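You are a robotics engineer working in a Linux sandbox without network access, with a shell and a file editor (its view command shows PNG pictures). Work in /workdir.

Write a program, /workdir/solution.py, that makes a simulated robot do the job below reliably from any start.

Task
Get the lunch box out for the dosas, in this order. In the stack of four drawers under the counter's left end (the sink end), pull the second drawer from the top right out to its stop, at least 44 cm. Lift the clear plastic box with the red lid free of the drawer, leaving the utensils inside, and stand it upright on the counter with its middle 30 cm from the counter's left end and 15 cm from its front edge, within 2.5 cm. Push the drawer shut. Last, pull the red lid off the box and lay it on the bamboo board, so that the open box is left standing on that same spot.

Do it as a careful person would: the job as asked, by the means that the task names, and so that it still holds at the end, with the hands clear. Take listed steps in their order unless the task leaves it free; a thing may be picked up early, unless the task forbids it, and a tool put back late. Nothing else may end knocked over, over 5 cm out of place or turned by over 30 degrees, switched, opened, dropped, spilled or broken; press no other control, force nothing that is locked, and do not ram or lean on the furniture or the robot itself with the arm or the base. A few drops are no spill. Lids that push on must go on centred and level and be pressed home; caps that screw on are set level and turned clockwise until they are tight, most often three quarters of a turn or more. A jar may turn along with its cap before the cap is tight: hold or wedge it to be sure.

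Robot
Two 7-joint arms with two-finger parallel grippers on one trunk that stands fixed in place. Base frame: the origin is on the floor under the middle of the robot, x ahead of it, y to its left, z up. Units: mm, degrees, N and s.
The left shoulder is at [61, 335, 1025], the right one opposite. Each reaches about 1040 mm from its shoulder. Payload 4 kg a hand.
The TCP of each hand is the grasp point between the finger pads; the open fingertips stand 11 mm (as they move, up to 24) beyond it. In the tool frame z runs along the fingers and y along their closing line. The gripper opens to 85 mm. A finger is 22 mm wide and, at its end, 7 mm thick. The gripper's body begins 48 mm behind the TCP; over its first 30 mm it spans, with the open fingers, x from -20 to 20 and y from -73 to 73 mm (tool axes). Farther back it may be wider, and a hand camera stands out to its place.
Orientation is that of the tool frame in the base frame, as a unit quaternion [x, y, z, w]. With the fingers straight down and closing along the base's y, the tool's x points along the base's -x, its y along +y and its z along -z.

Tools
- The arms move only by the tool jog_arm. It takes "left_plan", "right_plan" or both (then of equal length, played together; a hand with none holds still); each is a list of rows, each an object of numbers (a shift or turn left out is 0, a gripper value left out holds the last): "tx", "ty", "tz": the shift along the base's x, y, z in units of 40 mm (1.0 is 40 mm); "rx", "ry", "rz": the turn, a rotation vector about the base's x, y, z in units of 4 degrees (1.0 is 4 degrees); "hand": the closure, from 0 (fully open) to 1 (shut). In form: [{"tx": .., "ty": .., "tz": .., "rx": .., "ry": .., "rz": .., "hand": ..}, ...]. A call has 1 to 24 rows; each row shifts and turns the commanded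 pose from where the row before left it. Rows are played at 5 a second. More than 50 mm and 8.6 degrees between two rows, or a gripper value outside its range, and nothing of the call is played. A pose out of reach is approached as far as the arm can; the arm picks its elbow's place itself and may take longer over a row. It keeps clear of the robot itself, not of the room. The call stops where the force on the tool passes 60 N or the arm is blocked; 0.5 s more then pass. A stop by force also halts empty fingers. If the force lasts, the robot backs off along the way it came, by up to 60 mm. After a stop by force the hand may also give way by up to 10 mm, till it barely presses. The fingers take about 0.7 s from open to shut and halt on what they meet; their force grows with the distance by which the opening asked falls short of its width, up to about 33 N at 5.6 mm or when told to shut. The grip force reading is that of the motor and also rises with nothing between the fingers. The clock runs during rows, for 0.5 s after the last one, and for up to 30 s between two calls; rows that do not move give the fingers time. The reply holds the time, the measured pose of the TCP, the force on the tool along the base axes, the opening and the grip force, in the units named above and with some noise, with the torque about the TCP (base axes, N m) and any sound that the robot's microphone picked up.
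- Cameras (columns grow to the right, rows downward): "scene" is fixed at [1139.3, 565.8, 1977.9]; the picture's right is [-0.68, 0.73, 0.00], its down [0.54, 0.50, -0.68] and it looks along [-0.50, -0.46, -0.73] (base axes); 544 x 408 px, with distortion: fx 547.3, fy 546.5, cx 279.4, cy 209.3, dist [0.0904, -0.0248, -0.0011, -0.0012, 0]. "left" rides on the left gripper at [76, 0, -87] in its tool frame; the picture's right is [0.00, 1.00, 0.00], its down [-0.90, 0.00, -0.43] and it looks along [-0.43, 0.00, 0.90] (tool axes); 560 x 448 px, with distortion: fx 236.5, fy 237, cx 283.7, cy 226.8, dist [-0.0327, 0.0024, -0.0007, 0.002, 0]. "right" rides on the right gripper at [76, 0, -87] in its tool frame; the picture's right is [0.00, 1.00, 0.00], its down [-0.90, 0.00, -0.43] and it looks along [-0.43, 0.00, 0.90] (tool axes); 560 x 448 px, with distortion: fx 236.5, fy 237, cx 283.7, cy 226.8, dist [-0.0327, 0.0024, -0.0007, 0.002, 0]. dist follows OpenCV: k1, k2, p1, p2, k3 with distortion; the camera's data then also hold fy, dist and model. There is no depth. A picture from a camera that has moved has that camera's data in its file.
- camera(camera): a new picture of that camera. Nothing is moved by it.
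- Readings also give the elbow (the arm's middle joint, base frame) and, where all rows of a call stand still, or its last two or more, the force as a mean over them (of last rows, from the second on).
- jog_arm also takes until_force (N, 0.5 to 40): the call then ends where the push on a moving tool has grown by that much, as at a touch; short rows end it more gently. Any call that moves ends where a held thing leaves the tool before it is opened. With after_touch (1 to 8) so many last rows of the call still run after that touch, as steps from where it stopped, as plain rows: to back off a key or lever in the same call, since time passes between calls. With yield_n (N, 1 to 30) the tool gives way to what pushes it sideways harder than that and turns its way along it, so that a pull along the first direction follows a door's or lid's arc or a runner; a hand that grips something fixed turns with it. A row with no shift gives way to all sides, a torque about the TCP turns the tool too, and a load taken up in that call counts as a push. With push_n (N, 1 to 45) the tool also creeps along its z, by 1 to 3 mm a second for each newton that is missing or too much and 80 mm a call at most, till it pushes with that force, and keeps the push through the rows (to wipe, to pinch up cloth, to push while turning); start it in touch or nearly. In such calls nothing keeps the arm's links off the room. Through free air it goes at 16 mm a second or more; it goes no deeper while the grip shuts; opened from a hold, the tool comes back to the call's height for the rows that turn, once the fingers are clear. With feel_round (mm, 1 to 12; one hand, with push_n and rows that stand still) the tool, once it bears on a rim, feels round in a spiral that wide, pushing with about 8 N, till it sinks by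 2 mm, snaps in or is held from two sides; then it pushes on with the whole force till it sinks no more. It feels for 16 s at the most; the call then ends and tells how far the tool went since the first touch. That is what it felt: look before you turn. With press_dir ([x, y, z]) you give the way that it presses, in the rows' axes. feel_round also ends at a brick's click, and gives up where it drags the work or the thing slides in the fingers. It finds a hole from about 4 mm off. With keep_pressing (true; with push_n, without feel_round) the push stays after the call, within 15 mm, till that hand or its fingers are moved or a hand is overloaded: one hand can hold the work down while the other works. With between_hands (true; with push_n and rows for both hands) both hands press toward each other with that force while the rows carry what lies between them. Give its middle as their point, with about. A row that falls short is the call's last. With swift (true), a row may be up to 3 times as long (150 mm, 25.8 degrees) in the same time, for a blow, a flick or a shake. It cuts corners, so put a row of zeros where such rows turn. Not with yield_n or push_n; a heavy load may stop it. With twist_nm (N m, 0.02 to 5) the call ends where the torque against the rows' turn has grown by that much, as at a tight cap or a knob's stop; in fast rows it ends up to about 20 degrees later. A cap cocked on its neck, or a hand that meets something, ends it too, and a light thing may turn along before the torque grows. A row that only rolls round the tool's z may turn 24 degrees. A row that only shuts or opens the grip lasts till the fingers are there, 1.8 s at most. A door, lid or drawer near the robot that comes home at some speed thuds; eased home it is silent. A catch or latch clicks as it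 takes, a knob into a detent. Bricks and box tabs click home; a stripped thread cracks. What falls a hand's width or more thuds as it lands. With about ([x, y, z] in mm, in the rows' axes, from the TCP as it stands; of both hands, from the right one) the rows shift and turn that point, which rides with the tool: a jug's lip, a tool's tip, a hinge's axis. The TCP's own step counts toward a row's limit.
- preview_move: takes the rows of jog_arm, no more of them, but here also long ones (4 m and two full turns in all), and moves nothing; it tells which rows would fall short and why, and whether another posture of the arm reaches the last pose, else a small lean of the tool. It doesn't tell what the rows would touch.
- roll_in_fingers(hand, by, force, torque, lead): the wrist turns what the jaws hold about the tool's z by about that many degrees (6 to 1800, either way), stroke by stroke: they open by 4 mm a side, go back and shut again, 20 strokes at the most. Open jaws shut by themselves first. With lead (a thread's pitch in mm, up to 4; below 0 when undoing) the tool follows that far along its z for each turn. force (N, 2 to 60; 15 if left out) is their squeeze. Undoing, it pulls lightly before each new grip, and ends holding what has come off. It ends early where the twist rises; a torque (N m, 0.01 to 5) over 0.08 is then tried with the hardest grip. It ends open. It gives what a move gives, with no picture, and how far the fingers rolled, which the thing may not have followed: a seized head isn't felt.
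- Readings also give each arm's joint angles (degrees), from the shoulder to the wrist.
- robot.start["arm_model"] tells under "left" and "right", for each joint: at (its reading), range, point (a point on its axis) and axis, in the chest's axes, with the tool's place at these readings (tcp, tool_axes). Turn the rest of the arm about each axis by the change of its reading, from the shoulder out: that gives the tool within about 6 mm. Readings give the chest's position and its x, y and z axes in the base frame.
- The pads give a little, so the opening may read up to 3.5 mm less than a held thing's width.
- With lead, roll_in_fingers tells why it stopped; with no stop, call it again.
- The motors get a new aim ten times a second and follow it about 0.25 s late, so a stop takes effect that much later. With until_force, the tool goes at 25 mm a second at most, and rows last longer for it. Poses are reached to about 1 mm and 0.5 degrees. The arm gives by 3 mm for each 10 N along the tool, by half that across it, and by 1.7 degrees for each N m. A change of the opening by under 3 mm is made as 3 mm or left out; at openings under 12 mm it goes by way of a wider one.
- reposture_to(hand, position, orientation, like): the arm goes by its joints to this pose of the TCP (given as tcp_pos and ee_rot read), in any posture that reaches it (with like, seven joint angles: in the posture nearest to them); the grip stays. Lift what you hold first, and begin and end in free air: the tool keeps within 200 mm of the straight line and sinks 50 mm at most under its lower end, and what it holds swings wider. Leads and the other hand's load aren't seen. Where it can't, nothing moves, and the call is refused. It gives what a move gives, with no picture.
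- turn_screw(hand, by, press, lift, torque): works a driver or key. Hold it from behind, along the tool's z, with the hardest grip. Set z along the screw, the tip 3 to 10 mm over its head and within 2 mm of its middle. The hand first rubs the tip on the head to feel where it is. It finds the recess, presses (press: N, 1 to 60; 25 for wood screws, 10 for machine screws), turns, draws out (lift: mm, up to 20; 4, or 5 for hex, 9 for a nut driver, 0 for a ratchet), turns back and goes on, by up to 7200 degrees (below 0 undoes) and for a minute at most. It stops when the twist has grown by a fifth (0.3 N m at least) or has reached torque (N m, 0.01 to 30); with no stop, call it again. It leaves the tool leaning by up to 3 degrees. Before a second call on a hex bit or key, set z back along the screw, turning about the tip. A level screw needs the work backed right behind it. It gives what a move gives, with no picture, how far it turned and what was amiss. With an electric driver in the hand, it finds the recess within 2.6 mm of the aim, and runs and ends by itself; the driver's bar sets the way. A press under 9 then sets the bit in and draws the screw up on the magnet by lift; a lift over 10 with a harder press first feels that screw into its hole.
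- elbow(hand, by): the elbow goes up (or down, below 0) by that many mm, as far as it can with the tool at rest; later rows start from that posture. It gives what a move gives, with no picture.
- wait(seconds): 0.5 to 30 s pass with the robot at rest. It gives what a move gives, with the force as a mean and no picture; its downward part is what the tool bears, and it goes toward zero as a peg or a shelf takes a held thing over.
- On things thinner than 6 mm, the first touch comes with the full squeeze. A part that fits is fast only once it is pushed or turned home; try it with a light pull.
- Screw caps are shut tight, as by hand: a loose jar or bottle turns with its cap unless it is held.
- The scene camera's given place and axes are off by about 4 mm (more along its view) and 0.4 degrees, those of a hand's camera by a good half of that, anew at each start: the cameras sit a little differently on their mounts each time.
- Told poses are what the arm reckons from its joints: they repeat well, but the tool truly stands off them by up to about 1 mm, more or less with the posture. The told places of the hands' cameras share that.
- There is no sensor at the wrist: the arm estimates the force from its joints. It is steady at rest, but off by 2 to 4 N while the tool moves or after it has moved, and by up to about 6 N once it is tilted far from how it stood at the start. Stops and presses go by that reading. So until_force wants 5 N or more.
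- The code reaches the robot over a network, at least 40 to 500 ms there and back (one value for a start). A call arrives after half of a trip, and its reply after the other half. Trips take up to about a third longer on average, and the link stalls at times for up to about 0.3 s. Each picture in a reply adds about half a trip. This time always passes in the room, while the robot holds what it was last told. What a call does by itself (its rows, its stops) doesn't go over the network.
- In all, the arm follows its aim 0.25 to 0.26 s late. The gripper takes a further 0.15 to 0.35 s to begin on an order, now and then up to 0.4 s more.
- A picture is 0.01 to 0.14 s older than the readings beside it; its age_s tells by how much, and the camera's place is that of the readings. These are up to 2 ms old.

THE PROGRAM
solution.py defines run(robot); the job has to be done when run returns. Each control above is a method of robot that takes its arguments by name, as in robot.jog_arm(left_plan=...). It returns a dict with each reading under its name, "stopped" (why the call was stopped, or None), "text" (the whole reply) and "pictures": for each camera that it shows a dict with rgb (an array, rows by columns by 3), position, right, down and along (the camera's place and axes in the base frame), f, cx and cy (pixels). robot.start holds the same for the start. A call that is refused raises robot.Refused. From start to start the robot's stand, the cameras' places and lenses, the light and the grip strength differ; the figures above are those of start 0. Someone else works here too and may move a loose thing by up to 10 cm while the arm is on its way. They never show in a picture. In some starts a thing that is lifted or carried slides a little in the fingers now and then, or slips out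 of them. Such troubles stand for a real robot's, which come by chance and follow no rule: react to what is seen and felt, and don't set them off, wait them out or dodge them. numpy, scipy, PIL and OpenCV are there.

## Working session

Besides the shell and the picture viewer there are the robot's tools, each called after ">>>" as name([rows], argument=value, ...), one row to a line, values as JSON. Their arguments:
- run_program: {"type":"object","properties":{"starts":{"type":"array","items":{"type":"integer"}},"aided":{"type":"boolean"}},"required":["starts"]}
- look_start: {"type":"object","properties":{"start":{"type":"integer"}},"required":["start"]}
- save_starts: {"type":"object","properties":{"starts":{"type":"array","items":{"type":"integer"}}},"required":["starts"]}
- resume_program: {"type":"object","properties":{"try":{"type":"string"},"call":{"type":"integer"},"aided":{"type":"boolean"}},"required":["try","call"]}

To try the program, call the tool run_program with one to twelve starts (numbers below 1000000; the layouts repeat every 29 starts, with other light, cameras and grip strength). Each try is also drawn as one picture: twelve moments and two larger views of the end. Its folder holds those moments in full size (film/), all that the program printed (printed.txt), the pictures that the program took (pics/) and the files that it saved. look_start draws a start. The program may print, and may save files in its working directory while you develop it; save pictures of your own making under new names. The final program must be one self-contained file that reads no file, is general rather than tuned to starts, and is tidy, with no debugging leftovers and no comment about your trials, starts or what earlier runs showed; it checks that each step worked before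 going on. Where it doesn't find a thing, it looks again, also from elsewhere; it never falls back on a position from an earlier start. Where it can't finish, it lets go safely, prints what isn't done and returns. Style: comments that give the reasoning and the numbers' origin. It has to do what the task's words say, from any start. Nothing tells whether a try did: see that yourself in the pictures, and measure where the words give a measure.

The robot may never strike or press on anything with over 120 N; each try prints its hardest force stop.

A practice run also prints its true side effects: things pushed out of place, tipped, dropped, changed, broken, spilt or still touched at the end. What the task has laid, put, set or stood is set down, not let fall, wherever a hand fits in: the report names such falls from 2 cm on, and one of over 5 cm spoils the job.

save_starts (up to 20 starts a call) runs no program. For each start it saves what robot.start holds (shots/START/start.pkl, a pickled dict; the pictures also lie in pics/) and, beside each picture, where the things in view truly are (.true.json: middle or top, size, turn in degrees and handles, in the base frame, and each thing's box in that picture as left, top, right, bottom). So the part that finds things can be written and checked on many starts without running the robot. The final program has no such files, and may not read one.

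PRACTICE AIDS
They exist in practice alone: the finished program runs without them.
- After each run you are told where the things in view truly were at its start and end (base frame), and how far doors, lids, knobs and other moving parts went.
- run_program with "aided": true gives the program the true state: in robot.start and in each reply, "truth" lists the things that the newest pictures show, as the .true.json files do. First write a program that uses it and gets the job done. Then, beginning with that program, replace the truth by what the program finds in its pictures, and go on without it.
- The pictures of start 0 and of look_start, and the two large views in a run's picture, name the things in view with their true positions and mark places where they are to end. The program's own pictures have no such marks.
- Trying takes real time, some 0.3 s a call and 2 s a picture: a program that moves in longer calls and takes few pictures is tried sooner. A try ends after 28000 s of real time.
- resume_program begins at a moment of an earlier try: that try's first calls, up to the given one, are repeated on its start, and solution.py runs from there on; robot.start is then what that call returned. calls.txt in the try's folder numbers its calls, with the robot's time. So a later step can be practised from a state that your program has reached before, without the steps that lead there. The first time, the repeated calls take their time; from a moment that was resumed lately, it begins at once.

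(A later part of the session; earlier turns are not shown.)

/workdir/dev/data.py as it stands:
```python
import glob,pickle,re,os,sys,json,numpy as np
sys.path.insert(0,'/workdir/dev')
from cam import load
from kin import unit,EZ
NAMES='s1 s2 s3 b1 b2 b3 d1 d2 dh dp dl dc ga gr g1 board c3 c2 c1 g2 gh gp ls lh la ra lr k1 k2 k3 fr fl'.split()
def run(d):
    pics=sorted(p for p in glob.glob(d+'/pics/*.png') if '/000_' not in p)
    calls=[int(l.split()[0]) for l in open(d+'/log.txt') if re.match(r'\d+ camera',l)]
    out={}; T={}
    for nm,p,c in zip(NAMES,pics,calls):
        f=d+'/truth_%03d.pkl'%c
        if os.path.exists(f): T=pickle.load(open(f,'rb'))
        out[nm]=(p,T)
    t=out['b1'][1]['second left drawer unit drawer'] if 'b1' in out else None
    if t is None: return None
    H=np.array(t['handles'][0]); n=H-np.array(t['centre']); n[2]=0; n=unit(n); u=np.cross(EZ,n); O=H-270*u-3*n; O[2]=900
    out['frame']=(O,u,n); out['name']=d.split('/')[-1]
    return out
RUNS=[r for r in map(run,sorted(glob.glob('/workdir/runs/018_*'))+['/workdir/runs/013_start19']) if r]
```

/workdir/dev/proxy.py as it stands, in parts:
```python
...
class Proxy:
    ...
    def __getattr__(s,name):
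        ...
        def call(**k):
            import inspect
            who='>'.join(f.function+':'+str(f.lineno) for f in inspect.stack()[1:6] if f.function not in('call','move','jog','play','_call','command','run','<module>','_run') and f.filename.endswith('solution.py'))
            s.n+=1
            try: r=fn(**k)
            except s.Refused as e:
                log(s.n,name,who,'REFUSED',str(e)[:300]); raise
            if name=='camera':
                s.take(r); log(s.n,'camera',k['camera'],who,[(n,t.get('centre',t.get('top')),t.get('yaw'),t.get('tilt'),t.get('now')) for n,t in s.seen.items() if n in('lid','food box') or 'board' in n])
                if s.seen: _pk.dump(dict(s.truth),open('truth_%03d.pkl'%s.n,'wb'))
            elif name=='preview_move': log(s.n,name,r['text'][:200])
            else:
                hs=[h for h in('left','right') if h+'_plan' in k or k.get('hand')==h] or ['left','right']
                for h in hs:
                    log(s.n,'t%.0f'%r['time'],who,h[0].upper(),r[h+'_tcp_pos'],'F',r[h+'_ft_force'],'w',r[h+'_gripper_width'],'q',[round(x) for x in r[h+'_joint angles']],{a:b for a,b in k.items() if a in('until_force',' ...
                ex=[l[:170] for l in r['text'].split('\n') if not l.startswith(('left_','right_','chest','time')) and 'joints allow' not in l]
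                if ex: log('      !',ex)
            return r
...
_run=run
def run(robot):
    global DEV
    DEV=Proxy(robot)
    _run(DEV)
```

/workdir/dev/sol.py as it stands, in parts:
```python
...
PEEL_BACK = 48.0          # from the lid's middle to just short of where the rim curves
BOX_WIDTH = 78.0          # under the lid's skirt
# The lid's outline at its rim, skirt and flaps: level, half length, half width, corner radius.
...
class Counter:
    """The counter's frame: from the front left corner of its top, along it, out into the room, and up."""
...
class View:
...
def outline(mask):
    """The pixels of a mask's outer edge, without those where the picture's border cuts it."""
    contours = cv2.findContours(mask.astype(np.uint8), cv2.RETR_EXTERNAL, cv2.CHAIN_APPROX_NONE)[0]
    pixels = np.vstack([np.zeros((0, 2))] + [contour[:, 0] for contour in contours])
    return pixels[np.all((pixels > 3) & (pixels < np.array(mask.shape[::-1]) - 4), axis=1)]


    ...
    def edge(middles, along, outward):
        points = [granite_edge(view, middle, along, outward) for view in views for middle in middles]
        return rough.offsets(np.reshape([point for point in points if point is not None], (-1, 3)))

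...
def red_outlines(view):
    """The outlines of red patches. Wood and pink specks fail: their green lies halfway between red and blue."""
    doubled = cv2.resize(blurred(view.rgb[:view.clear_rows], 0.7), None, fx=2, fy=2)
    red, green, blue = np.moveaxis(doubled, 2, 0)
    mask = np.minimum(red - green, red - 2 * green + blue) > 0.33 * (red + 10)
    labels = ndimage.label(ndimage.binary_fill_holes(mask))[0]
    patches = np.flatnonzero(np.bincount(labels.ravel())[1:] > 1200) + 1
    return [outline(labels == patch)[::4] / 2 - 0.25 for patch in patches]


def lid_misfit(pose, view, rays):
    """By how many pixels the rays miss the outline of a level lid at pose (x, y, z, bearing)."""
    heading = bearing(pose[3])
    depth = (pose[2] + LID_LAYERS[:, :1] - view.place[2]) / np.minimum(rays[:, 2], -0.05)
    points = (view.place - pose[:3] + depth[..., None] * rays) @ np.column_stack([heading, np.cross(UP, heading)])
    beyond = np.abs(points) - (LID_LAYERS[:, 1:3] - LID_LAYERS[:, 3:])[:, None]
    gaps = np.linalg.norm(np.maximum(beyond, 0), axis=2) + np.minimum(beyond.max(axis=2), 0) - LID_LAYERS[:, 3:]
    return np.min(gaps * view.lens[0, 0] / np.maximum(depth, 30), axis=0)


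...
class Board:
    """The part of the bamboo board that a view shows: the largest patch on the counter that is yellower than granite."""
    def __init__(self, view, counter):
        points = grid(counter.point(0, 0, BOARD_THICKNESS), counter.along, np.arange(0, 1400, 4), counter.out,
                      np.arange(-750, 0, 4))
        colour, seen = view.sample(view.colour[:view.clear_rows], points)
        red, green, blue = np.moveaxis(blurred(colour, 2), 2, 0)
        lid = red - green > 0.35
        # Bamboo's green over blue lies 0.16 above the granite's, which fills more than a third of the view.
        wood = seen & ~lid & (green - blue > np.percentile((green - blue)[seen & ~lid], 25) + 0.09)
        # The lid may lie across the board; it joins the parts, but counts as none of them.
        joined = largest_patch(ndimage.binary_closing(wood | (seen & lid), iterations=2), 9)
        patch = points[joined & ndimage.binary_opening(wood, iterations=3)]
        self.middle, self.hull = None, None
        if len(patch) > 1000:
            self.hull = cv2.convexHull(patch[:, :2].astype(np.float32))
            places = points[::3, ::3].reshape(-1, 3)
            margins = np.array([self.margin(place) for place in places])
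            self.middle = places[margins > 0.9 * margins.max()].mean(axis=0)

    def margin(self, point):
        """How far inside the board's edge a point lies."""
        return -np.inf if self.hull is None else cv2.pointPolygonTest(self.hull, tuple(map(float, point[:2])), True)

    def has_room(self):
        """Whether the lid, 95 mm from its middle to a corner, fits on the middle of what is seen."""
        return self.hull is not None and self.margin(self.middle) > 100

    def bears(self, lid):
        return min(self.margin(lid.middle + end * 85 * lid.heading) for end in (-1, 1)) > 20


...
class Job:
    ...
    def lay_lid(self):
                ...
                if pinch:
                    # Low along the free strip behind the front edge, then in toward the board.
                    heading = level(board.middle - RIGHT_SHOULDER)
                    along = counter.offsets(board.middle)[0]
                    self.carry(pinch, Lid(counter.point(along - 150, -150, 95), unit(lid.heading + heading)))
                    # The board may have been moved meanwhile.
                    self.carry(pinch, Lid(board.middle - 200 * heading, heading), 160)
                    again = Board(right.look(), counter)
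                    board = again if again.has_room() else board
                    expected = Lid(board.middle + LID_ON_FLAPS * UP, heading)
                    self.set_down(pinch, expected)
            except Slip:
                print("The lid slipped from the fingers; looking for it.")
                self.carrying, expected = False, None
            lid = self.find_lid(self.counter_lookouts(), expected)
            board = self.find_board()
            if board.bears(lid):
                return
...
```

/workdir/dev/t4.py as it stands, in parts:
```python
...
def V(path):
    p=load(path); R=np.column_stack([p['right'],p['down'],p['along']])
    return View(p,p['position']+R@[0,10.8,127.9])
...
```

View /tmp/a.png

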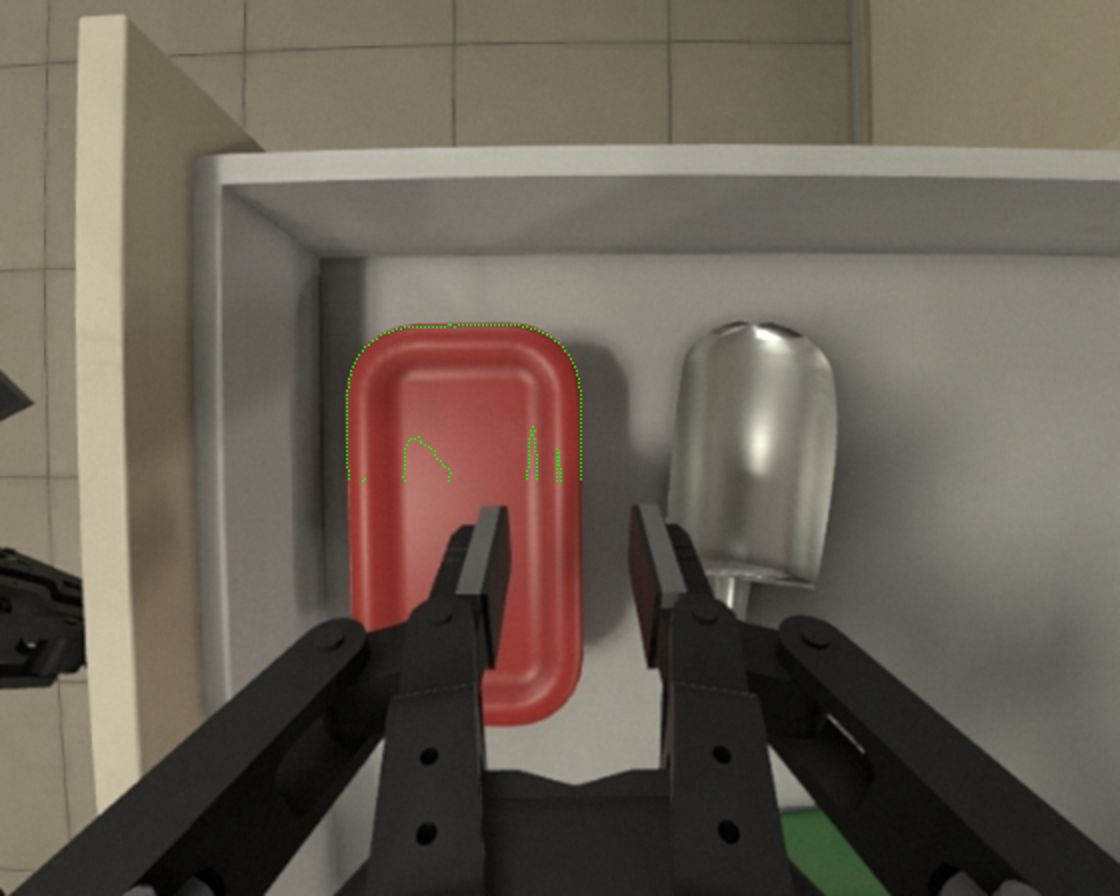

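```bash
cd /workdir; python3 - <<'EOF'
s=open('dev/sol.py').read()
old=s[s.index("    labels = ndimage.label(ndimage.binary_fill_holes(mask))[0]"):s.index("def lid_misfit")]
new='''    labels = ndimage.label(mask)[0]
    outlines = []
    for patch in np.flatnonzero(np.bincount(labels.ravel())[1:] > 1200) + 1:
        # Glints and things in front bite into a patch; only what lies on its convex hull is the lid's edge.
        hull = cv2.convexHull(cv2.findNonZero((labels == patch).astype(np.uint8)))
        pixels = [pixel for pixel in outline(labels == patch)[::4] if cv2.pointPolygonTest(hull, pixel, True) < 4]
        outlines.append(np.reshape(pixels, (-1, 2)) / 2 - 0.25)
    return outlines


'''
s=s.replace(old,new)
s=s.replace('''                    board = again if again.has_room() else board
''','''                    if again.has_room() and again.margin(board.middle) < LID_ROOM:
                        board = again
''')
s=s.replace('''        """Whether the lid, 95 mm from its middle to a corner, fits on the middle of what is seen."""
        return self.hull is not None and self.margin(self.middle) > 100''','''        return self.hull is not None and self.margin(self.middle) > LID_ROOM''')
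s=s.replace('''BOX_WIDTH = 78.0 ''','''LID_ROOM = 105.0          # the lid's half length and 20 to spare
BOX_WIDTH = 78.0 ''')
open('dev/sol.py','w').write(s)
p=open('dev/proxy.py').read()
p=p.replace("not in('call','move','jog','play','_call','command','run','<module>','_run')","not in('call','move','jog','play','go','look','feel','_call','command','run','<module>','_run')").replace("inspect.stack()[1:6]","inspect.stack()[1:8]")
open('dev/proxy.py','w').write(p)
EOF
python3 dev/t4.py | tail -8; cat dev/sol.py dev/proxy.py > solution.py
```

```text
018_start55 [ 3.1  2.4 -3. ] [ -3.   6. 160.] [ 71.  22. 144.] [-86. -19. 135.] 0.0
d1 [ 2.2 -1.5 -5.7 -0.4  0. ] [ 5.3  4.6 12.   1.1  0. ]
d2 [ 1.2 -0.8 -3.2 -0.2  0. ] [4.3 4.4 9.4 0.8 0.1]
dh [-0.4 -0.5 -0.4 -0.1  0. ] [3.6 3.9 6.2 0.8 0.1]
g1 [ 1.  -0.4 -2.5  0.2  0. ] [3.4 3.7 8.9 0.6 0. ]
gh [ 0.3 -0.6 -2.6  0.2  0. ] [3.7 3.9 9.1 0.7 0. ]
board [ 6.2  2.1 -8.2 -5.6  0.1] [19.8  5.6 17.2 11.7  0.1]
fr [ 1.2 -1.4 -2.7  0.2  0.1] [4.5 3.3 9.8 0.5 0.1]
```

>>> run_program(starts=[101,104,110])

```text
start 101: the program ran to its end; ended at 205 s after 93 calls; force stops 0; side effects: none; picture: runs/023_start101/film.png
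truly, at the start (base frame, mm): second left drawer unit drawer middle [850.0, -60.0, 636.0], slid to 0.0 (shut 0.0, open 475.0)
truly, at the end (base frame, mm): second left drawer unit drawer middle [850.0, -60.0, 636.0], slid to -0.0 (shut 0.0, open 475.0); food box middle [760.0, -22.0, 930.0], turned 174.0 degrees; counter front strip top [264.0, -526.0, 900.0], turned -133.0 degrees; water jug middle [876.0, -220.0, 972.0], turned 67.0 degrees; lid middle [594.0, -558.0, 936.0], turned 164.0 degrees; bamboo board middle [684.0, -512.0, 909.0], turned -133.0 degrees; top left drawer unit drawer middle [850.0, -60.0, 780.0], slid to 0.0 (shut 0.0, open 475.0)
truly, parts that move: second left drawer unit drawer slides from 0 (shut) to 475 (open) mm: 0 at the start, 0 to 475 on the way, -0 at the end; kitchen scale tare button slides from 0 (shut) to 2 (open) mm: -0 at the start, -0 to -0 on the way, -0 at the end; top left drawer unit drawer slides from 0 (shut) to 475 (open) mm: 0 at the start, 0 to 0 on the way, 0 at the end; third left drawer unit drawer slides from 0 (shut) to 475 (open) mm: 0 at the start, 0 to 0 on the way, 0 at the end; left pan cupboard door turns from 0 (shut) to 108 (open) degrees: 0 at the start, 0 to 0 on the way, 0 at the end
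Done: the open box stands on its spot, the drawer is shut and the lid lies on the board.

start 104: the program ran to its end; ended at 167 s after 93 calls; force stops 0; side effects: none; picture: runs/023_start104/film.png
truly, at the start (base frame, mm): second left drawer unit drawer middle [890.0, -29.0, 636.0], slid to 0.0 (shut 0.0, open 475.0); counter front strip top [345.0, -542.0, 900.0], turned -128.0 degrees
truly, at the end (base frame, mm): second left drawer unit drawer middle [890.0, -29.0, 636.0], slid to -0.0 (shut 0.0, open 475.0); food box middle [793.0, 0.0, 930.0], turned 174.0 degrees; counter front strip top [345.0, -542.0, 900.0], turned -128.0 degrees; water jug middle [929.0, -186.0, 972.0], turned 72.0 degrees; lid middle [676.0, -547.0, 936.0], turned 168.0 degrees; bamboo board middle [763.0, -493.0, 909.0], turned -128.0 degrees; top left drawer unit drawer middle [890.0, -29.0, 780.0], slid to 0.0 (shut 0.0, open 475.0)
truly, parts that move: second left drawer unit drawer slides from 0 (shut) to 475 (open) mm: 0 at the start, 0 to 475 on the way, -0 at the end; kitchen scale tare button slides from 0 (shut) to 2 (open) mm: -0 at the start, -0 to -0 on the way, -0 at the end; top left drawer unit drawer slides from 0 (shut) to 475 (open) mm: 0 at the start, 0 to 0 on the way, 0 at the end; third left drawer unit drawer slides from 0 (shut) to 475 (open) mm: 0 at the start, 0 to 0 on the way, 0 at the end; left pan cupboard door turns from 0 (shut) to 108 (open) degrees: 0 at the start, 0 to 0 on the way, 0 at the end
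Done: the open box stands on its spot, the drawer is shut and the lid lies on the board.

start 110: the program ran to its end; ended at 179 s after 93 calls; force stops 0; side effects: none; picture: runs/023_start110/film.png
truly, at the start (base frame, mm): second left drawer unit drawer middle [824.0, -171.0, 636.0], slid to 0.0 (shut 0.0, open 475.0); counter front strip top [214.0, -603.0, 900.0], turned -136.0 degrees
truly, at the end (base frame, mm): second left drawer unit drawer middle [824.0, -171.0, 636.0], slid to -0.0 (shut 0.0, open 475.0); food box middle [735.0, -123.0, 930.0], turned 167.0 degrees; counter front strip top [214.0, -603.0, 900.0], turned -136.0 degrees; water jug middle [841.0, -332.0, 972.0], turned 64.0 degrees; lid middle [537.0, -641.0, 936.0], turned 154.0 degrees; bamboo board middle [634.0, -612.0, 909.0], turned -136.0 degrees; top left drawer unit drawer middle [824.0, -171.0, 780.0], slid to 0.0 (shut 0.0, open 475.0)
truly, parts that move: second left drawer unit drawer slides from 0 (shut) to 475 (open) mm: 0 at the start, 0 to 475 on the way, -0 at the end; kitchen scale tare button slides from 0 (shut) to 2 (open) mm: -0 at the start, -0 to -0 on the way, -0 at the end; top left drawer unit drawer slides from 0 (shut) to 475 (open) mm: 0 at the start, 0 to 0 on the way, 0 at the end; third left drawer unit drawer slides from 0 (shut) to 475 (open) mm: 0 at the start, 0 to 0 on the way, 0 at the end; left pan cupboard door turns from 0 (shut) to 108 (open) degrees: 0 at the start, 0 to 0 on the way, 0 at the end
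Done: the open box stands on its spot, the drawer is shut and the lid lies on the board.
```

View /workdir/runs/023_start104/film.png

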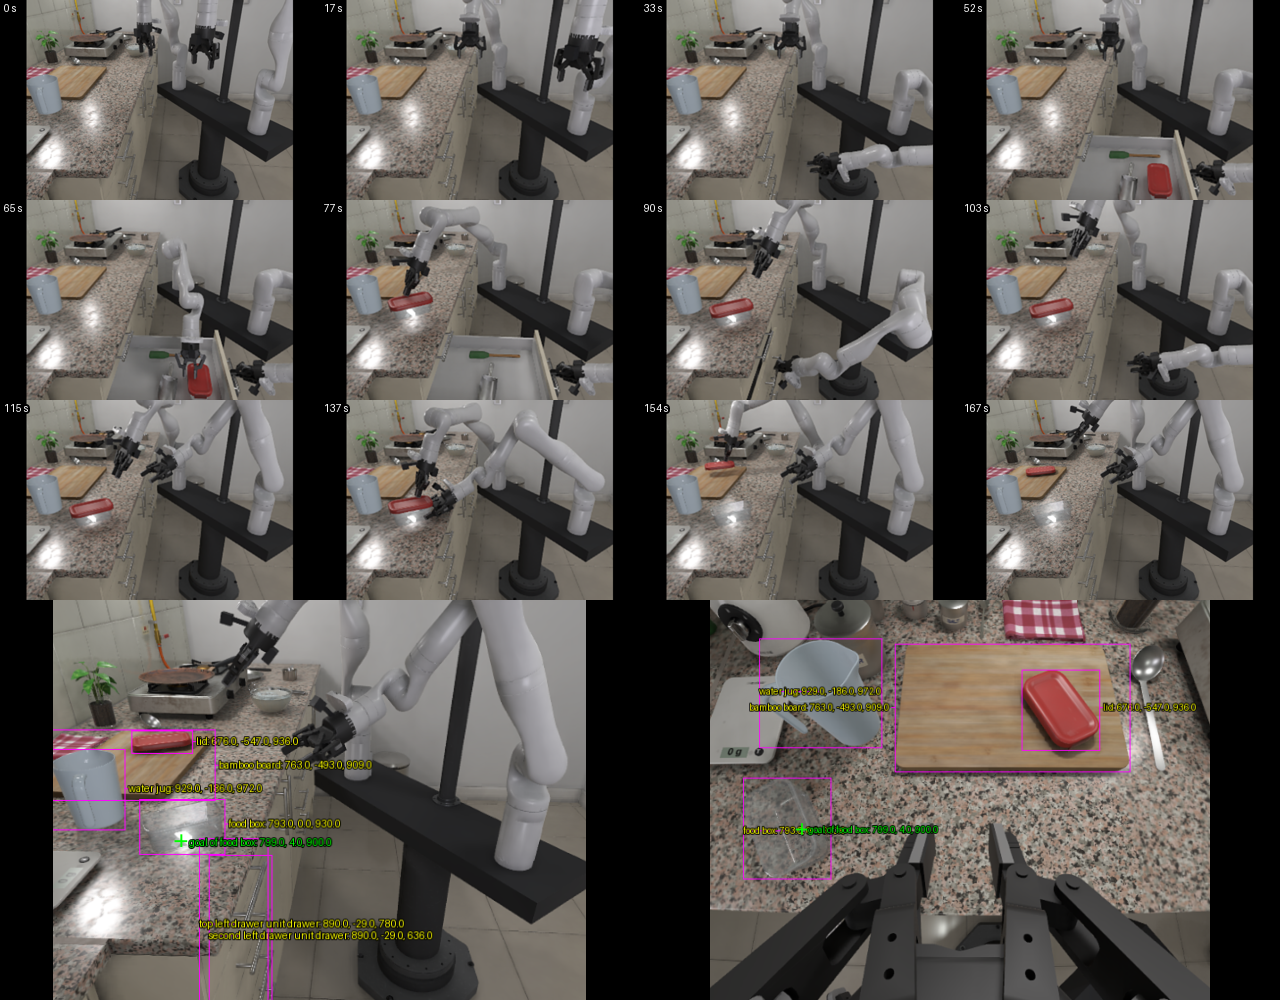

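```bash
cd /workdir; sed -n '18,32p;60,112p' runs/023_start104/log.txt | grep -v camera | sed -E 's/>[a-z_]+:[0-9]+//g' | cut -c1-170
```

```text
18 t36 take_handle:513 L [681.4, 157.8, 677.5] F [-1.0, -0.9, 1.3] w 34.0 q [-32, 88, -50, 77, -9, 27, -5] 
19 t38 take_handle:514 L [689.1, 128.1, 658.6] F [-1.4, -0.3, 1.7] w 34.0 q [-29, 91, -51, 74, -9, 26, -4] {'until_force': 6}
20 t39 open_to:444 L [690.4, 127.6, 660.0] F [0.8, -3.4, 4.0] w 11.5 q [-29, 91, -51, 74, -9, 26, -5] 
21 t41 take_handle:519 L [690.4, 127.6, 660.0] F [0.6, -3.5, 3.9] w 11.5 q [-29, 91, -51, 74, -9, 26, -5] {'yield_n': 6}
22 t46 pull_to_stop:529 L [367.7, 380.0, 659.9] F [0.5, -3.3, 5.2] w 11.5 q [-81, 85, -39, 110, 4, 32, 18] {'yield_n': 8}
23 t50 pull_to_stop:531 L [316.1, 420.4, 659.9] F [-0.1, -2.7, 4.0] w 11.5 q [-89, 83, -36, 110, 6, 39, 23] {'until_force': 14}
      ! ["stopped in row 17 (left hand): the force on the tool changed by as much as was asked; the commanded pose now lies on the row's line, as far along as the tool go
24 t50 pull_to_stop:532 L [316.1, 420.4, 659.9] F [-3.9, -2.5, 7.1] w 11.5 q [-89, 83, -36, 110, 6, 39, 23] 
25 t52 open_to:444 R [501.1, 3.1, 1134.9] F [0.7, 0.0, -1.1] w 34.4 q [-19, 16, -60, 94, 3, 39, 16] 
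26 t54 cross_over:603 R [410.9, 178.4, 1054.2] F [-0.6, 0.0, -0.5] w 34.4 q [33, 24, -34, 89, 31, 39, -29] 
27 t56 cross_over:605 R [409.8, 177.8, 944.0] F [-0.8, 0.7, 2.1] w 34.4 q [41, 30, -23, 101, 44, 21, -44] 
29 t58 lid_from_above:581 R [408.8, 266.8, 807.7] F [0.0, 0.0, -1.2] w 34.4 q [54, 50, -14, 86, 47, 20, -49] 
31 t60 take_rim:619 R [520.5, 335.7, 764.8] F [-1.5, 1.4, 0.9] w 34.4 q [46, 71, -28, 50, 42, 39, -25] 
56 t105 cross_over:603 R [562.0, -211.4, 1184.3] F [-0.5, 2.2, 0.4] w 33.6 q [32, 15, -3, 77, 40, 78, -79] 
58 t106 open_to:444 L [542.2, 251.0, 684.6] F [-0.8, -1.5, 2.4] w 85.2 q [-68, 104, -56, 117, 6, -9, 16] 
59 t109 lay_lid:757 L [543.8, 250.6, 1002.9] F [-1.3, -1.5, 1.7] w 85.2 q [-68, 43, -74, 119, -24, 16, -13] 
60 t112 park_left:702 L [531.9, 22.8, 1046.4] F [-0.3, -0.4, 2.7] w 85.2 q [30, 26, -35, 122, -70, -64, 43] 
61 t113 open_to:444 R [562.2, -210.8, 1184.5] F [-1.6, 1.9, 0.8] w 33.6 q [32, 15, -3, 77, 40, 78, -79] 
62 t115 lid_from_above:581 R [666.8, 12.0, 1097.5] F [0.1, 1.1, 1.1] w 33.6 q [32, 40, -15, 49, 33, 73, -52] 
64 t117 take_rim:619 R [741.0, -39.3, 1048.3] F [-1.4, 1.6, -0.5] w 33.6 q [24, 53, -17, 28, 27, 82, -38] 
66 t118 take_rim:624 R [741.7, -36.5, 1009.8] F [-0.6, 1.9, 0.3] w 33.6 q [24, 52, -16, 36, 27, 75, -40] 
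67 t122 take_rim:625 R [741.7, -36.1, 989.9] F [-2.2, 0.8, 0.3] w 33.6 q [23, 52, -16, 40, 27, 72, -42] {'until_force': 5.0}
      ! ["stopped in row 15 (right hand): the force on the tool changed by as much as was asked; the commanded pose now lies on the row's line, as far along as the tool g
68 t122 take_rim:628 R [741.7, -36.0, 990.3] F [-1.7, 1.1, -1.5] w 33.6 q [23, 52, -16, 40, 27, 72, -42] 
69 t124 open_to:444 R [741.8, -35.9, 990.8] F [-1.3, 1.2, -0.6] w 12.0 q [23, 52, -16, 40, 27, 72, -42] 
70 t126 hold_box:688 L [642.4, 14.8, 947.6] F [-1.3, -0.8, 2.4] w 85.2 q [25, 45, -28, 112, -50, -63, 36] 
71 t127 hold_box:689 L [683.2, 12.5, 925.2] F [-1.5, -0.1, 3.1] w 85.2 q [23, 49, -26, 106, -47, -60, 36] 
72 t130 hold_box:690 L [741.3, 6.7, 921.4] F [-0.4, -0.8, 3.4] w 85.2 q [22, 53, -25, 96, -46, -54, 40] {'until_force': 6}
73 t132 open_to:444 L [741.2, 6.4, 921.6] F [-0.7, -1.1, 4.0] w 77.5 q [22, 53, -24, 96, -46, -54, 40] 
74 t134 press_down:451 L [741.8, 6.3, 921.5] F [-6.8, 1.5, 20.2] w 77.5 q [22, 53, -24, 97, -45, -55, 39] {'push_n': 20}
75 t137 peel:713 R [741.6, -36.9, 1006.0] F [-1.0, 1.1, -0.4] w 12.0 q [24, 52, -16, 37, 27, 74, -40] 
      ! ['heard: pop']
76 t139 peel:715 R [741.6, -36.3, 1026.4] F [-1.3, -0.4, -0.8] w 12.0 q [24, 53, -16, 33, 26, 78, -39] 
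77 t141 press_down:451 L [742.1, 5.2, 921.4] F [-0.4, -2.4, 6.1] w 77.5 q [22, 53, -24, 96, -45, -53, 40] {'push_n': 5}
78 t142 open_to:444 L [741.6, 5.9, 919.1] F [-1.5, -0.7, 3.5] w 85.2 q [22, 53, -24, 96, -46, -53, 40] 
79 t144 leave_box:698 L [677.2, 12.6, 927.6] F [0.2, -0.8, 2.4] w 85.2 q [24, 48, -25, 108, -47, -60, 35] 
80 t146 park_left:702 L [532.7, 26.9, 1043.8] F [-0.3, -0.8, 3.3] w 85.2 q [30, 25, -34, 123, -68, -63, 41] 
81 t148 carry:642 R [586.0, -230.1, 1025.3] F [-0.9, 2.0, 0.2] w 12.0 q [3, 20, -17, 91, 20, 52, -37] 
82 t151 carry:642 R [512.0, -473.9, 1107.9] F [-1.9, 1.7, 0.1] w 12.0 q [-28, 7, -10, 92, -2, 59, 8] 
84 t154 carry:642 R [621.2, -579.2, 1002.5] F [-1.5, 1.8, -0.2] w 12.0 q [-33, 30, -10, 80, 0, 49, 13] 
85 t158 set_down:649 R [621.5, -579.2, 967.7] F [-1.6, 1.8, 2.3] w 12.0 q [-33, 31, -10, 84, 0, 44, 14] {'until_force': 5.0}
      ! ["stopped in row 15 (right hand): the force on the tool changed by as much as was asked; the commanded pose now lies on the row's line, as far along as the tool g
86 t159 open_to:444 R [621.5, -579.2, 967.7] F [-1.3, 1.6, 1.3] w 33.6 q [-33, 31, -10, 84, 0, 44, 14] 
87 t160 leave_rim:638 R [621.8, -578.7, 1018.1] F [-1.7, 1.9, -1.1] w 33.6 q [-33, 29, -10, 78, 0, 52, 13] 
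88 t161 open_to:444 R [621.8, -578.6, 1017.8] F [-1.7, 1.7, -0.8] w 33.6 q [-33, 29, -10, 78, 0, 52, 13] 
89 t163 lid_from_above:581 R [553.9, -522.0, 1075.6] F [-0.3, 2.2, -0.5] w 33.6 q [-35, 11, -12, 96, -4, 44, 14] 
91 t165 cross_over:602 R [553.8, -521.8, 1183.9] F [-1.1, 2.6, -0.5] w 33.6 q [-34, 9, -12, 78, -4, 63, 12] 
92 t167 cross_over:603 R [563.2, -209.6, 1183.4] F [0.6, 2.4, -0.1] w 33.6 q [41, 15, 8, 77, 37, 76, -77] 
```

```bash
cd /workdir; python3 - <<'EOF'
s=open('dev/sol.py').read()
s=s.replace('''        self.middle, self.hull = None, None
''','''        self.wood, self.bare = wood, seen & ~lid & ~wood
        self.middle, self.hull = None, None
''')
s=s.replace('''    def bears(self, lid):''','''    def differs(self, other):
        """Whether one view has wood where the other has none, in a band of 30 mm: more than the camera's error."""
        return ndimage.binary_erosion((self.wood & other.bare) | (self.bare & other.wood), iterations=4).sum() > 20

    def bears(self, lid):''')
s=s.replace("if again.has_room() and again.margin(board.middle) < LID_ROOM:","if again.has_room() and again.differs(board):")
open('dev/sol.py','w').write(s)
p=open('dev/proxy.py').read()
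p=p.replace("    _run(DEV)\n","""    jobs=[]; init=Job.__init__
    def keep(self,r): init(self,r); jobs.append(self)
    Job.__init__=keep
    _run(DEV)
    if jobs and jobs[0].spot: print('spot',jobs[0].spot.middle[:2].round(0))
""")
open('dev/proxy.py','w').write(p)
EOF
cat > /tmp/d.py <<'EOF'
import sys; sys.path.insert(0,'dev')
from t4 import *
for r in RUNS[:11]:
    if 'k2' not in r or '51' in r['name']: continue
    O,u,n=r['frame']; C=Counter(O+12*u,n)
    a=Board(V(r['board'][0]),C); b=Board(V(r['k2'][0]),C)
    o=[ndimage.binary_erosion((a.wood & b.bare) | (a.bare & b.wood), iterations=4).sum()]
    for sh in (50*u,-50*u,50*n,-50*n):
        v=V(r['board'][0]); v.place+=sh; a=Board(v,C); o.append(ndimage.binary_erosion((a.wood & b.bare) | (a.bare & b.wood), iterations=4).sum())
    print(r['name'],np.array(o))
EOF
python3 /tmp/d.py; cat dev/sol.py dev/proxy.py > solution.py
```

```text
018_start33 [  0 381 400  40  91]
018_start36 [  4 449 285  60 115]
018_start38 [  0 419 506 132 133]
018_start39 [  3 425 393  45 158]
018_start42 [ 17 401 407  65 141]
018_start44 [  0 452 407  95 168]
018_start46 [  0 504 340  11 116]
018_start54 [  0 446 405  93 164]
018_start55 [  0 323 496  39 142]
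```

>>> run_program(starts=[116,117,118,119,120,121,122,123,124,125,126,127])

```text
start 116: the program ran to its end; ended at 189 s after 93 calls; force stops 0; side effects: none; picture: runs/024_start116/film.png
truly, at the start (base frame, mm): second left drawer unit drawer middle [829.0, -261.0, 636.0], slid to 0.0 (shut 0.0, open 475.0); counter front strip top [178.0, -631.0, 900.0], turned -142.0 degrees
truly, at the end (base frame, mm): second left drawer unit drawer middle [829.0, -261.0, 636.0], slid to 0.0 (shut 0.0, open 475.0); food box middle [744.0, -211.0, 930.0], turned 159.0 degrees; counter front strip top [178.0, -631.0, 900.0], turned -142.0 degrees; water jug middle [829.0, -423.0, 972.0], turned 58.0 degrees; lid middle [588.0, -680.0, 936.0], turned 146.0 degrees; bamboo board middle [595.0, -682.0, 909.0], turned -142.0 degrees; top left drawer unit drawer middle [829.0, -261.0, 780.0], slid to 0.0 (shut 0.0, open 475.0)
truly, parts that move: second left drawer unit drawer slides from 0 (shut) to 475 (open) mm: 0 at the start, 0 to 475 on the way, 0 at the end; kitchen scale tare button slides from 0 (shut) to 2 (open) mm: -0 at the start, -0 to -0 on the way, -0 at the end; top left drawer unit drawer slides from 0 (shut) to 475 (open) mm: 0 at the start, 0 to 0 on the way, 0 at the end; third left drawer unit drawer slides from 0 (shut) to 475 (open) mm: 0 at the start, 0 to 0 on the way, 0 at the end; left pan cupboard door turns from 0 (shut) to 108 (open) degrees: 0 at the start, 0 to 0 on the way, 0 at the end; dial turns from 0 (shut) to 355 (open) degrees: 0 at the start, 0 to 0 on the way, 0 at the end
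Done: the open box stands on its spot, the drawer is shut and the lid lies on the board.
spot [ 745. -210.]

start 117: the program ran to its end; ended at 171 s after 93 calls; force stops 0; side effects: none; picture: runs/024_start117/film.png
truly, at the start (base frame, mm): second left drawer unit drawer middle [813.0, -142.0, 636.0], slid to 0.0 (shut 0.0, open 475.0); counter front strip top [201.0, -574.0, 900.0], turned -136.0 degrees
truly, at the end (base frame, mm): second left drawer unit drawer middle [813.0, -142.0, 636.0], slid to -0.0 (shut 0.0, open 475.0); food box middle [728.0, -95.0, 930.0], turned 170.0 degrees; counter front strip top [201.0, -574.0, 900.0], turned -136.0 degrees; water jug middle [829.0, -303.0, 972.0], turned 64.0 degrees; lid middle [618.0, -582.0, 936.0], turned 156.0 degrees; bamboo board middle [621.0, -583.0, 909.0], turned -136.0 degrees; top left drawer unit drawer middle [813.0, -142.0, 780.0], slid to 0.0 (shut 0.0, open 475.0)
truly, parts that move: second left drawer unit drawer slides from 0 (shut) to 475 (open) mm: 0 at the start, 0 to 475 on the way, -0 at the end; kitchen scale tare button slides from 0 (shut) to 2 (open) mm: -0 at the start, -0 to -0 on the way, -0 at the end; top left drawer unit drawer slides from 0 (shut) to 475 (open) mm: 0 at the start, 0 to 0 on the way, 0 at the end; third left drawer unit drawer slides from 0 (shut) to 475 (open) mm: 0 at the start, 0 to 0 on the way, 0 at the end; left pan cupboard door turns from 0 (shut) to 108 (open) degrees: 0 at the start, 0 to 0 on the way, 0 at the end
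Done: the open box stands on its spot, the drawer is shut and the lid lies on the board.
spot [726. -97.]

start 118: the program ran to its end; ended at 177 s after 93 calls; force stops 0; side effects: none; picture: runs/024_start118/film.png
truly, at the start (base frame, mm): second left drawer unit drawer middle [864.0, -98.0, 636.0], slid to 0.0 (shut 0.0, open 475.0); counter front strip top [280.0, -566.0, 900.0], turned -133.0 degrees
truly, at the end (base frame, mm): second left drawer unit drawer middle [864.0, -98.0, 636.0], slid to 0.3 (shut 0.0, open 475.0); food box middle [776.0, -63.0, 930.0], turned 171.0 degrees; counter front strip top [280.0, -566.0, 900.0], turned -133.0 degrees; water jug middle [890.0, -258.0, 972.0], turned 67.0 degrees; lid middle [699.0, -549.0, 936.0], turned 161.0 degrees; bamboo board middle [700.0, -551.0, 909.0], turned -133.0 degrees; top left drawer unit drawer middle [864.0, -98.0, 780.0], slid to 0.0 (shut 0.0, open 475.0)
truly, parts that move: second left drawer unit drawer slides from 0 (shut) to 475 (open) mm: 0 at the start, 0 to 475 on the way, 0.3 at the end; kitchen scale tare button slides from 0 (shut) to 2 (open) mm: -0 at the start, -0 to -0 on the way, -0 at the end; top left drawer unit drawer slides from 0 (shut) to 475 (open) mm: 0 at the start, 0 to 0 on the way, 0 at the end; third left drawer unit drawer slides from 0 (shut) to 475 (open) mm: 0 at the start, 0 to 0 on the way, 0 at the end; left pan cupboard door turns from 0 (shut) to 108 (open) degrees: 0 at the start, 0 to 0 on the way, 0 at the end; dial turns from 0 (shut) to 355 (open) degrees: 0 at the start, 0 to 0 on the way, 0 at the end
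Done: the open box stands on its spot, the drawer is shut and the lid lies on the board.
spot [771. -62.]

start 119: the program ran to its end; ended at 169 s after 93 calls; force stops 0; side effects: none; picture: runs/024_start119/film.png
truly, at the start (base frame, mm): second left drawer unit drawer middle [873.0, -96.0, 636.0], slid to 0.0 (shut 0.0, open 475.0); counter front strip top [299.0, -576.0, 900.0], turned -131.0 degrees
truly, at the end (base frame, mm): second left drawer unit drawer middle [873.0, -96.0, 636.0], slid to 0.0 (shut 0.0, open 475.0); food box middle [785.0, -60.0, 930.0], turned 170.0 degrees; counter front strip top [299.0, -576.0, 900.0], turned -131.0 degrees; water jug middle [902.0, -255.0, 972.0], turned 69.0 degrees; lid middle [719.0, -549.0, 936.0], turned 162.0 degrees; bamboo board middle [718.0, -552.0, 909.0], turned -131.0 degrees; top left drawer unit drawer middle [873.0, -96.0, 780.0], slid to 0.0 (shut 0.0, open 475.0)
truly, parts that move: second left drawer unit drawer slides from 0 (shut) to 475 (open) mm: 0 at the start, 0 to 475 on the way, 0 at the end; kitchen scale tare button slides from 0 (shut) to 2 (open) mm: -0 at the start, -0 to -0 on the way, -0 at the end; top left drawer unit drawer slides from 0 (shut) to 475 (open) mm: 0 at the start, 0 to 0 on the way, 0 at the end; third left drawer unit drawer slides from 0 (shut) to 475 (open) mm: 0 at the start, 0 to 0 on the way, 0 at the end; left pan cupboard door turns from 0 (shut) to 108 (open) degrees: 0 at the start, 0 to 0 on the way, 0 at the end
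Done: the open box stands on its spot, the drawer is shut and the lid lies on the board.
spot [780. -61.]

start 120: the program ran to its end; ended at 190 s after 93 calls; force stops 0; side effects: none; picture: runs/024_start120/film.png
truly, at the start (base frame, mm): second left drawer unit drawer middle [838.0, -13.0, 636.0], slid to 0.0 (shut 0.0, open 475.0); counter front strip top [293.0, -526.0, 900.0], turned -128.0 degrees
truly, at the end (base frame, mm): second left drawer unit drawer middle [838.0, -13.0, 636.0], slid to 0.0 (shut 0.0, open 475.0); food box middle [747.0, 16.0, 930.0], turned 177.0 degrees; counter front strip top [293.0, -526.0, 900.0], turned -128.0 degrees; water jug middle [876.0, -170.0, 972.0], turned 72.0 degrees; lid middle [708.0, -474.0, 936.0], turned 167.0 degrees; bamboo board middle [710.0, -476.0, 909.0], turned -128.0 degrees; top left drawer unit drawer middle [838.0, -13.0, 780.0], slid to 0.0 (shut 0.0, open 475.0)
truly, parts that move: second left drawer unit drawer slides from 0 (shut) to 475 (open) mm: 0 at the start, 0 to 463.2 on the way, 0 at the end; kitchen scale tare button slides from 0 (shut) to 2 (open) mm: -0 at the start, -0 to -0 on the way, -0 at the end; top left drawer unit drawer slides from 0 (shut) to 475 (open) mm: 0 at the start, 0 to 0 on the way, 0 at the end; third left drawer unit drawer slides from 0 (shut) to 475 (open) mm: 0 at the start, 0 to 0 on the way, 0 at the end; left pan cupboard door turns from 0 (shut) to 108 (open) degrees: 0 at the start, 0 to 0 on the way, 0 at the end
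Done: the open box stands on its spot, the drawer is shut and the lid lies on the board.
spot [743.  16.]

start 121: the program ran to its end; ended at 193 s after 93 calls; force stops 0; side effects: none; picture: runs/024_start121/film.png
truly, at the start (base frame, mm): second left drawer unit drawer middle [835.0, -97.0, 636.0], slid to 0.0 (shut 0.0, open 475.0)
truly, at the end (base frame, mm): second left drawer unit drawer middle [834.0, -97.0, 636.0], slid to 0.3 (shut 0.0, open 475.0); food box middle [743.0, -59.0, 930.0], turned 172.0 degrees; counter front strip top [259.0, -576.0, 900.0], turned -132.0 degrees; lid middle [676.0, -545.0, 936.0], turned 161.0 degrees; water jug middle [863.0, -256.0, 972.0], turned 68.0 degrees; bamboo board middle [678.0, -552.0, 909.0], turned -132.0 degrees; top left drawer unit drawer middle [835.0, -97.0, 780.0], slid to 0.0 (shut 0.0, open 475.0)
truly, parts that move: second left drawer unit drawer slides from 0 (shut) to 475 (open) mm: 0 at the start, 0 to 475 on the way, 0.3 at the end; kitchen scale tare button slides from 0 (shut) to 2 (open) mm: -0 at the start, -0 to -0 on the way, -0 at the end; top left drawer unit drawer slides from 0 (shut) to 475 (open) mm: 0 at the start, 0 to 0 on the way, 0 at the end; third left drawer unit drawer slides from 0 (shut) to 475 (open) mm: 0 at the start, 0 to 0 on the way, 0 at the end; left pan cupboard door turns from 0 (shut) to 108 (open) degrees: 0 at the start, 0 to 0 on the way, 0 at the end; blender speed dial turns from 0 (shut) to 120 (open) degrees: 0 at the start, 0 to 0 on the way, 0 at the end; dial turns from 0 (shut) to 355 (open) degrees: 0 at the start, 0 to 0 on the way, 0 at the end
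Done: the open box stands on its spot, the drawer is shut and the lid lies on the board.
spot [738. -62.]

start 122: the program ran to its end; ended at 168 s after 93 calls; force stops 0; side effects: none; picture: runs/024_start122/film.png
truly, at the start (base frame, mm): second left drawer unit drawer middle [876.0, -151.0, 636.0], slid to 0.0 (shut 0.0, open 475.0); counter front strip top [286.0, -611.0, 900.0], turned -133.0 degrees
truly, at the end (base frame, mm): second left drawer unit drawer middle [876.0, -151.0, 636.0], slid to 0.0 (shut 0.0, open 475.0); food box middle [787.0, -113.0, 930.0], turned 167.0 degrees; counter front strip top [286.0, -611.0, 900.0], turned -133.0 degrees; lid middle [704.0, -593.0, 936.0], turned 158.0 degrees; water jug middle [900.0, -311.0, 972.0], turned 67.0 degrees; bamboo board middle [706.0, -601.0, 909.0], turned -133.0 degrees; top left drawer unit drawer middle [876.0, -151.0, 780.0], slid to 0.0 (shut 0.0, open 475.0)
truly, parts that move: second left drawer unit drawer slides from 0 (shut) to 475 (open) mm: 0 at the start, 0 to 475 on the way, 0 at the end; kitchen scale tare button slides from 0 (shut) to 2 (open) mm: -0 at the start, -0 to -0 on the way, -0 at the end; top left drawer unit drawer slides from 0 (shut) to 475 (open) mm: 0 at the start, 0 to 0 on the way, 0 at the end; third left drawer unit drawer slides from 0 (shut) to 475 (open) mm: 0 at the start, 0 to 0 on the way, 0 at the end; left pan cupboard door turns from 0 (shut) to 108 (open) degrees: 0 at the start, 0 to 0 on the way, 0 at the end
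Done: the open box stands on its spot, the drawer is shut and the lid lies on the board.
spot [ 784. -112.]

start 123: the program ran to its end; ended at 174 s after 93 calls; force stops 0; side effects: none; picture: runs/024_start123/film.png
truly, at the start (base frame, mm): second left drawer unit drawer middle [839.0, -26.0, 636.0], slid to 0.0 (shut 0.0, open 475.0); counter front strip top [284.0, -528.0, 900.0], turned -129.0 degrees
truly, at the end (base frame, mm): second left drawer unit drawer middle [838.0, -26.0, 636.0], slid to 0.1 (shut 0.0, open 475.0); food box middle [750.0, 7.0, 930.0], turned 176.0 degrees; counter front strip top [284.0, -528.0, 900.0], turned -129.0 degrees; water jug middle [874.0, -184.0, 972.0], turned 71.0 degrees; lid middle [702.0, -488.0, 936.0], turned 166.0 degrees; bamboo board middle [702.0, -487.0, 909.0], turned -129.0 degrees; top left drawer unit drawer middle [839.0, -26.0, 780.0], slid to 0.0 (shut 0.0, open 475.0)
truly, parts that move: second left drawer unit drawer slides from 0 (shut) to 475 (open) mm: 0 at the start, 0 to 470.1 on the way, 0.1 at the end; kitchen scale tare button slides from 0 (shut) to 2 (open) mm: -0 at the start, -0 to -0 on the way, -0 at the end; top left drawer unit drawer slides from 0 (shut) to 475 (open) mm: 0 at the start, 0 to 0 on the way, 0 at the end; third left drawer unit drawer slides from 0 (shut) to 475 (open) mm: 0 at the start, 0 to 0 on the way, 0 at the end; left pan cupboard door turns from 0 (shut) to 108 (open) degrees: 0 at the start, 0 to 0 on the way, 0 at the end
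Done: the open box stands on its spot, the drawer is shut and the lid lies on the board.
spot [747.   8.]

start 124: the program ran to its end; ended at 178 s after 93 calls; force stops 0; side effects: none; picture: runs/024_start124/film.png
truly, at the start (base frame, mm): second left drawer unit drawer middle [853.0, -55.0, 636.0], slid to 0.0 (shut 0.0, open 475.0)
truly, at the end (base frame, mm): second left drawer unit drawer middle [853.0, -55.0, 636.0], slid to -0.0 (shut 0.0, open 475.0); food box middle [759.0, -26.0, 930.0], turned 173.0 degrees; counter front strip top [304.0, -565.0, 900.0], turned -128.0 degrees; lid middle [720.0, -512.0, 936.0], turned 165.0 degrees; water jug middle [890.0, -213.0, 972.0], turned 72.0 degrees; bamboo board middle [722.0, -518.0, 909.0], turned -128.0 degrees; top left drawer unit drawer middle [853.0, -55.0, 780.0], slid to 0.0 (shut 0.0, open 475.0)
truly, parts that move: second left drawer unit drawer slides from 0 (shut) to 475 (open) mm: 0 at the start, 0 to 475 on the way, -0 at the end; kitchen scale tare button slides from 0 (shut) to 2 (open) mm: -0 at the start, -0 to -0 on the way, -0 at the end; top left drawer unit drawer slides from 0 (shut) to 475 (open) mm: 0 at the start, 0 to 0 on the way, 0 at the end; third left drawer unit drawer slides from 0 (shut) to 475 (open) mm: 0 at the start, 0 to 0 on the way, 0 at the end; left pan cupboard door turns from 0 (shut) to 108 (open) degrees: 0 at the start, 0 to 0 on the way, 0 at the end
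Done: the open box stands on its spot, the drawer is shut and the lid lies on the board.
spot [754. -26.]

start 125: the program ran to its end; ended at 175 s after 91 calls; force stops 0; side effects: none; picture: runs/024_start125/film.png
truly, at the start (base frame, mm): second left drawer unit drawer middle [848.0, -259.0, 636.0], slid to 0.0 (shut 0.0, open 475.0); counter front strip top [206.0, -643.0, 900.0], turned -140.0 degrees; water jug middle [852.0, -421.0, 972.0], turned 60.0 degrees
truly, at the end (base frame, mm): second left drawer unit drawer middle [848.0, -259.0, 636.0], slid to 0.0 (shut 0.0, open 475.0); food box middle [764.0, -212.0, 930.0], turned 160.0 degrees; counter front strip top [206.0, -643.0, 900.0], turned -140.0 degrees; lid middle [595.0, -654.0, 936.0], turned 149.0 degrees; bamboo board middle [624.0, -685.0, 909.0], turned -140.0 degrees; steel ladle middle [373.0, -879.0, 916.0], turned -52.0 degrees; red check tea towel middle [713.0, -957.0, 903.0], its own corners [[586.0, -963.0, 901.0], [589.0, -969.0, 903.0], [594.0, -963.0, 904.0], [594.0, -960.0, 907.0]], 26% lying open; salt tin lid middle [883.0, -804.0, 956.0], turned -140.0 degrees; water jug middle [852.0, -421.0, 972.0], turned 60.0 degrees; teaspoon middle [829.0, -855.0, 907.0], turned -55.0 degrees; salt tin middle [883.0, -804.0, 925.0], turned -140.0 degrees
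truly, parts that move: second left drawer unit drawer slides from 0 (shut) to 475 (open) mm: 0 at the start, 0 to 475 on the way, 0 at the end; kitchen scale tare button slides from 0 (shut) to 2 (open) mm: -0 at the start, -0 to -0 on the way, -0 at the end; top left drawer unit drawer slides from 0 (shut) to 475 (open) mm: 0 at the start, 0 to 0 on the way, 0 at the end; third left drawer unit drawer slides from 0 (shut) to 475 (open) mm: 0 at the start, 0 to 0 on the way, 0 at the end; left pan cupboard door turns from 0 (shut) to 108 (open) degrees: 0 at the start, 0 to 0 on the way, 0 at the end
Stopped: nothing took the load where it was to be set down. Not done: pull the lid off and lay it on the board.
spot [ 761. -212.]

start 126: the program ran to its end; ended at 175 s after 93 calls; force stops 0; side effects: none; picture: runs/024_start126/film.png
truly, at the start (base frame, mm): second left drawer unit drawer middle [896.0, -111.0, 636.0], slid to 0.0 (shut 0.0, open 475.0); counter front strip top [303.0, -567.0, 900.0], turned -134.0 degrees
truly, at the end (base frame, mm): second left drawer unit drawer middle [896.0, -111.0, 636.0], slid to 0.2 (shut 0.0, open 475.0); food box middle [807.0, -71.0, 930.0], turned 169.0 degrees; counter front strip top [303.0, -567.0, 900.0], turned -134.0 degrees; lid middle [723.0, -555.0, 936.0], turned 162.0 degrees; water jug middle [919.0, -271.0, 972.0], turned 66.0 degrees; bamboo board middle [722.0, -560.0, 909.0], turned -134.0 degrees; top left drawer unit drawer middle [896.0, -111.0, 780.0], slid to 0.0 (shut 0.0, open 475.0)
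truly, parts that move: second left drawer unit drawer slides from 0 (shut) to 475 (open) mm: 0 at the start, 0 to 475 on the way, 0.2 at the end; kitchen scale tare button slides from 0 (shut) to 2 (open) mm: -0 at the start, -0 to -0 on the way, -0 at the end; top left drawer unit drawer slides from 0 (shut) to 475 (open) mm: 0 at the start, 0 to 0 on the way, 0 at the end; third left drawer unit drawer slides from 0 (shut) to 475 (open) mm: 0 at the start, 0 to 0 on the way, 0 at the end; left pan cupboard door turns from 0 (shut) to 108 (open) degrees: 0 at the start, 0 to 0 on the way, 0 at the end; dial turns from 0 (shut) to 355 (open) degrees: 0 at the start, 0 to 0 on the way, 0 at the end
Done: the open box stands on its spot, the drawer is shut and the lid lies on the board.
spot [798. -72.]

start 127: the program ran to its end; ended at 196 s after 93 calls; force stops 0; side effects: none; picture: runs/024_start127/film.png
truly, at the start (base frame, mm): second left drawer unit drawer middle [826.0, -100.0, 636.0], slid to 0.0 (shut 0.0, open 475.0)
truly, at the end (base frame, mm): second left drawer unit drawer middle [826.0, -100.0, 636.0], slid to -0.0 (shut 0.0, open 475.0); food box middle [733.0, -64.0, 930.0], turned 171.0 degrees; counter front strip top [255.0, -584.0, 900.0], turned -131.0 degrees; lid middle [673.0, -547.0, 936.0], turned 161.0 degrees; water jug middle [857.0, -259.0, 972.0], turned 69.0 degrees; bamboo board middle [674.0, -557.0, 909.0], turned -131.0 degrees; top left drawer unit drawer middle [826.0, -100.0, 780.0], slid to 0.0 (shut 0.0, open 475.0)
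truly, parts that move: second left drawer unit drawer slides from 0 (shut) to 475 (open) mm: 0 at the start, 0 to 464.3 on the way, -0 at the end; top left drawer unit drawer slides from 0 (shut) to 475 (open) mm: 0 at the start, 0 to 0 on the way, 0 at the end; kitchen scale tare button slides from 0 (shut) to 2 (open) mm: -0 at the start, -0 to -0 on the way, -0 at the end; third left drawer unit drawer slides from 0 (shut) to 475 (open) mm: 0 at the start, 0 to 0 on the way, 0 at the end; left pan cupboard door turns from 0 (shut) to 108 (open) degrees: 0 at the start, 0 to 0 on the way, 0 at the end; blender speed dial turns from 0 (shut) to 120 (open) degrees: 0 at the start, 0 to 0 on the way, 0 at the end; dial turns from 0 (shut) to 355 (open) degrees: 0 at the start, 0 to 0 on the way, 0 at the end
Done: the open box stands on its spot, the drawer is shut and the lid lies on the board.
spot [731. -64.]
```

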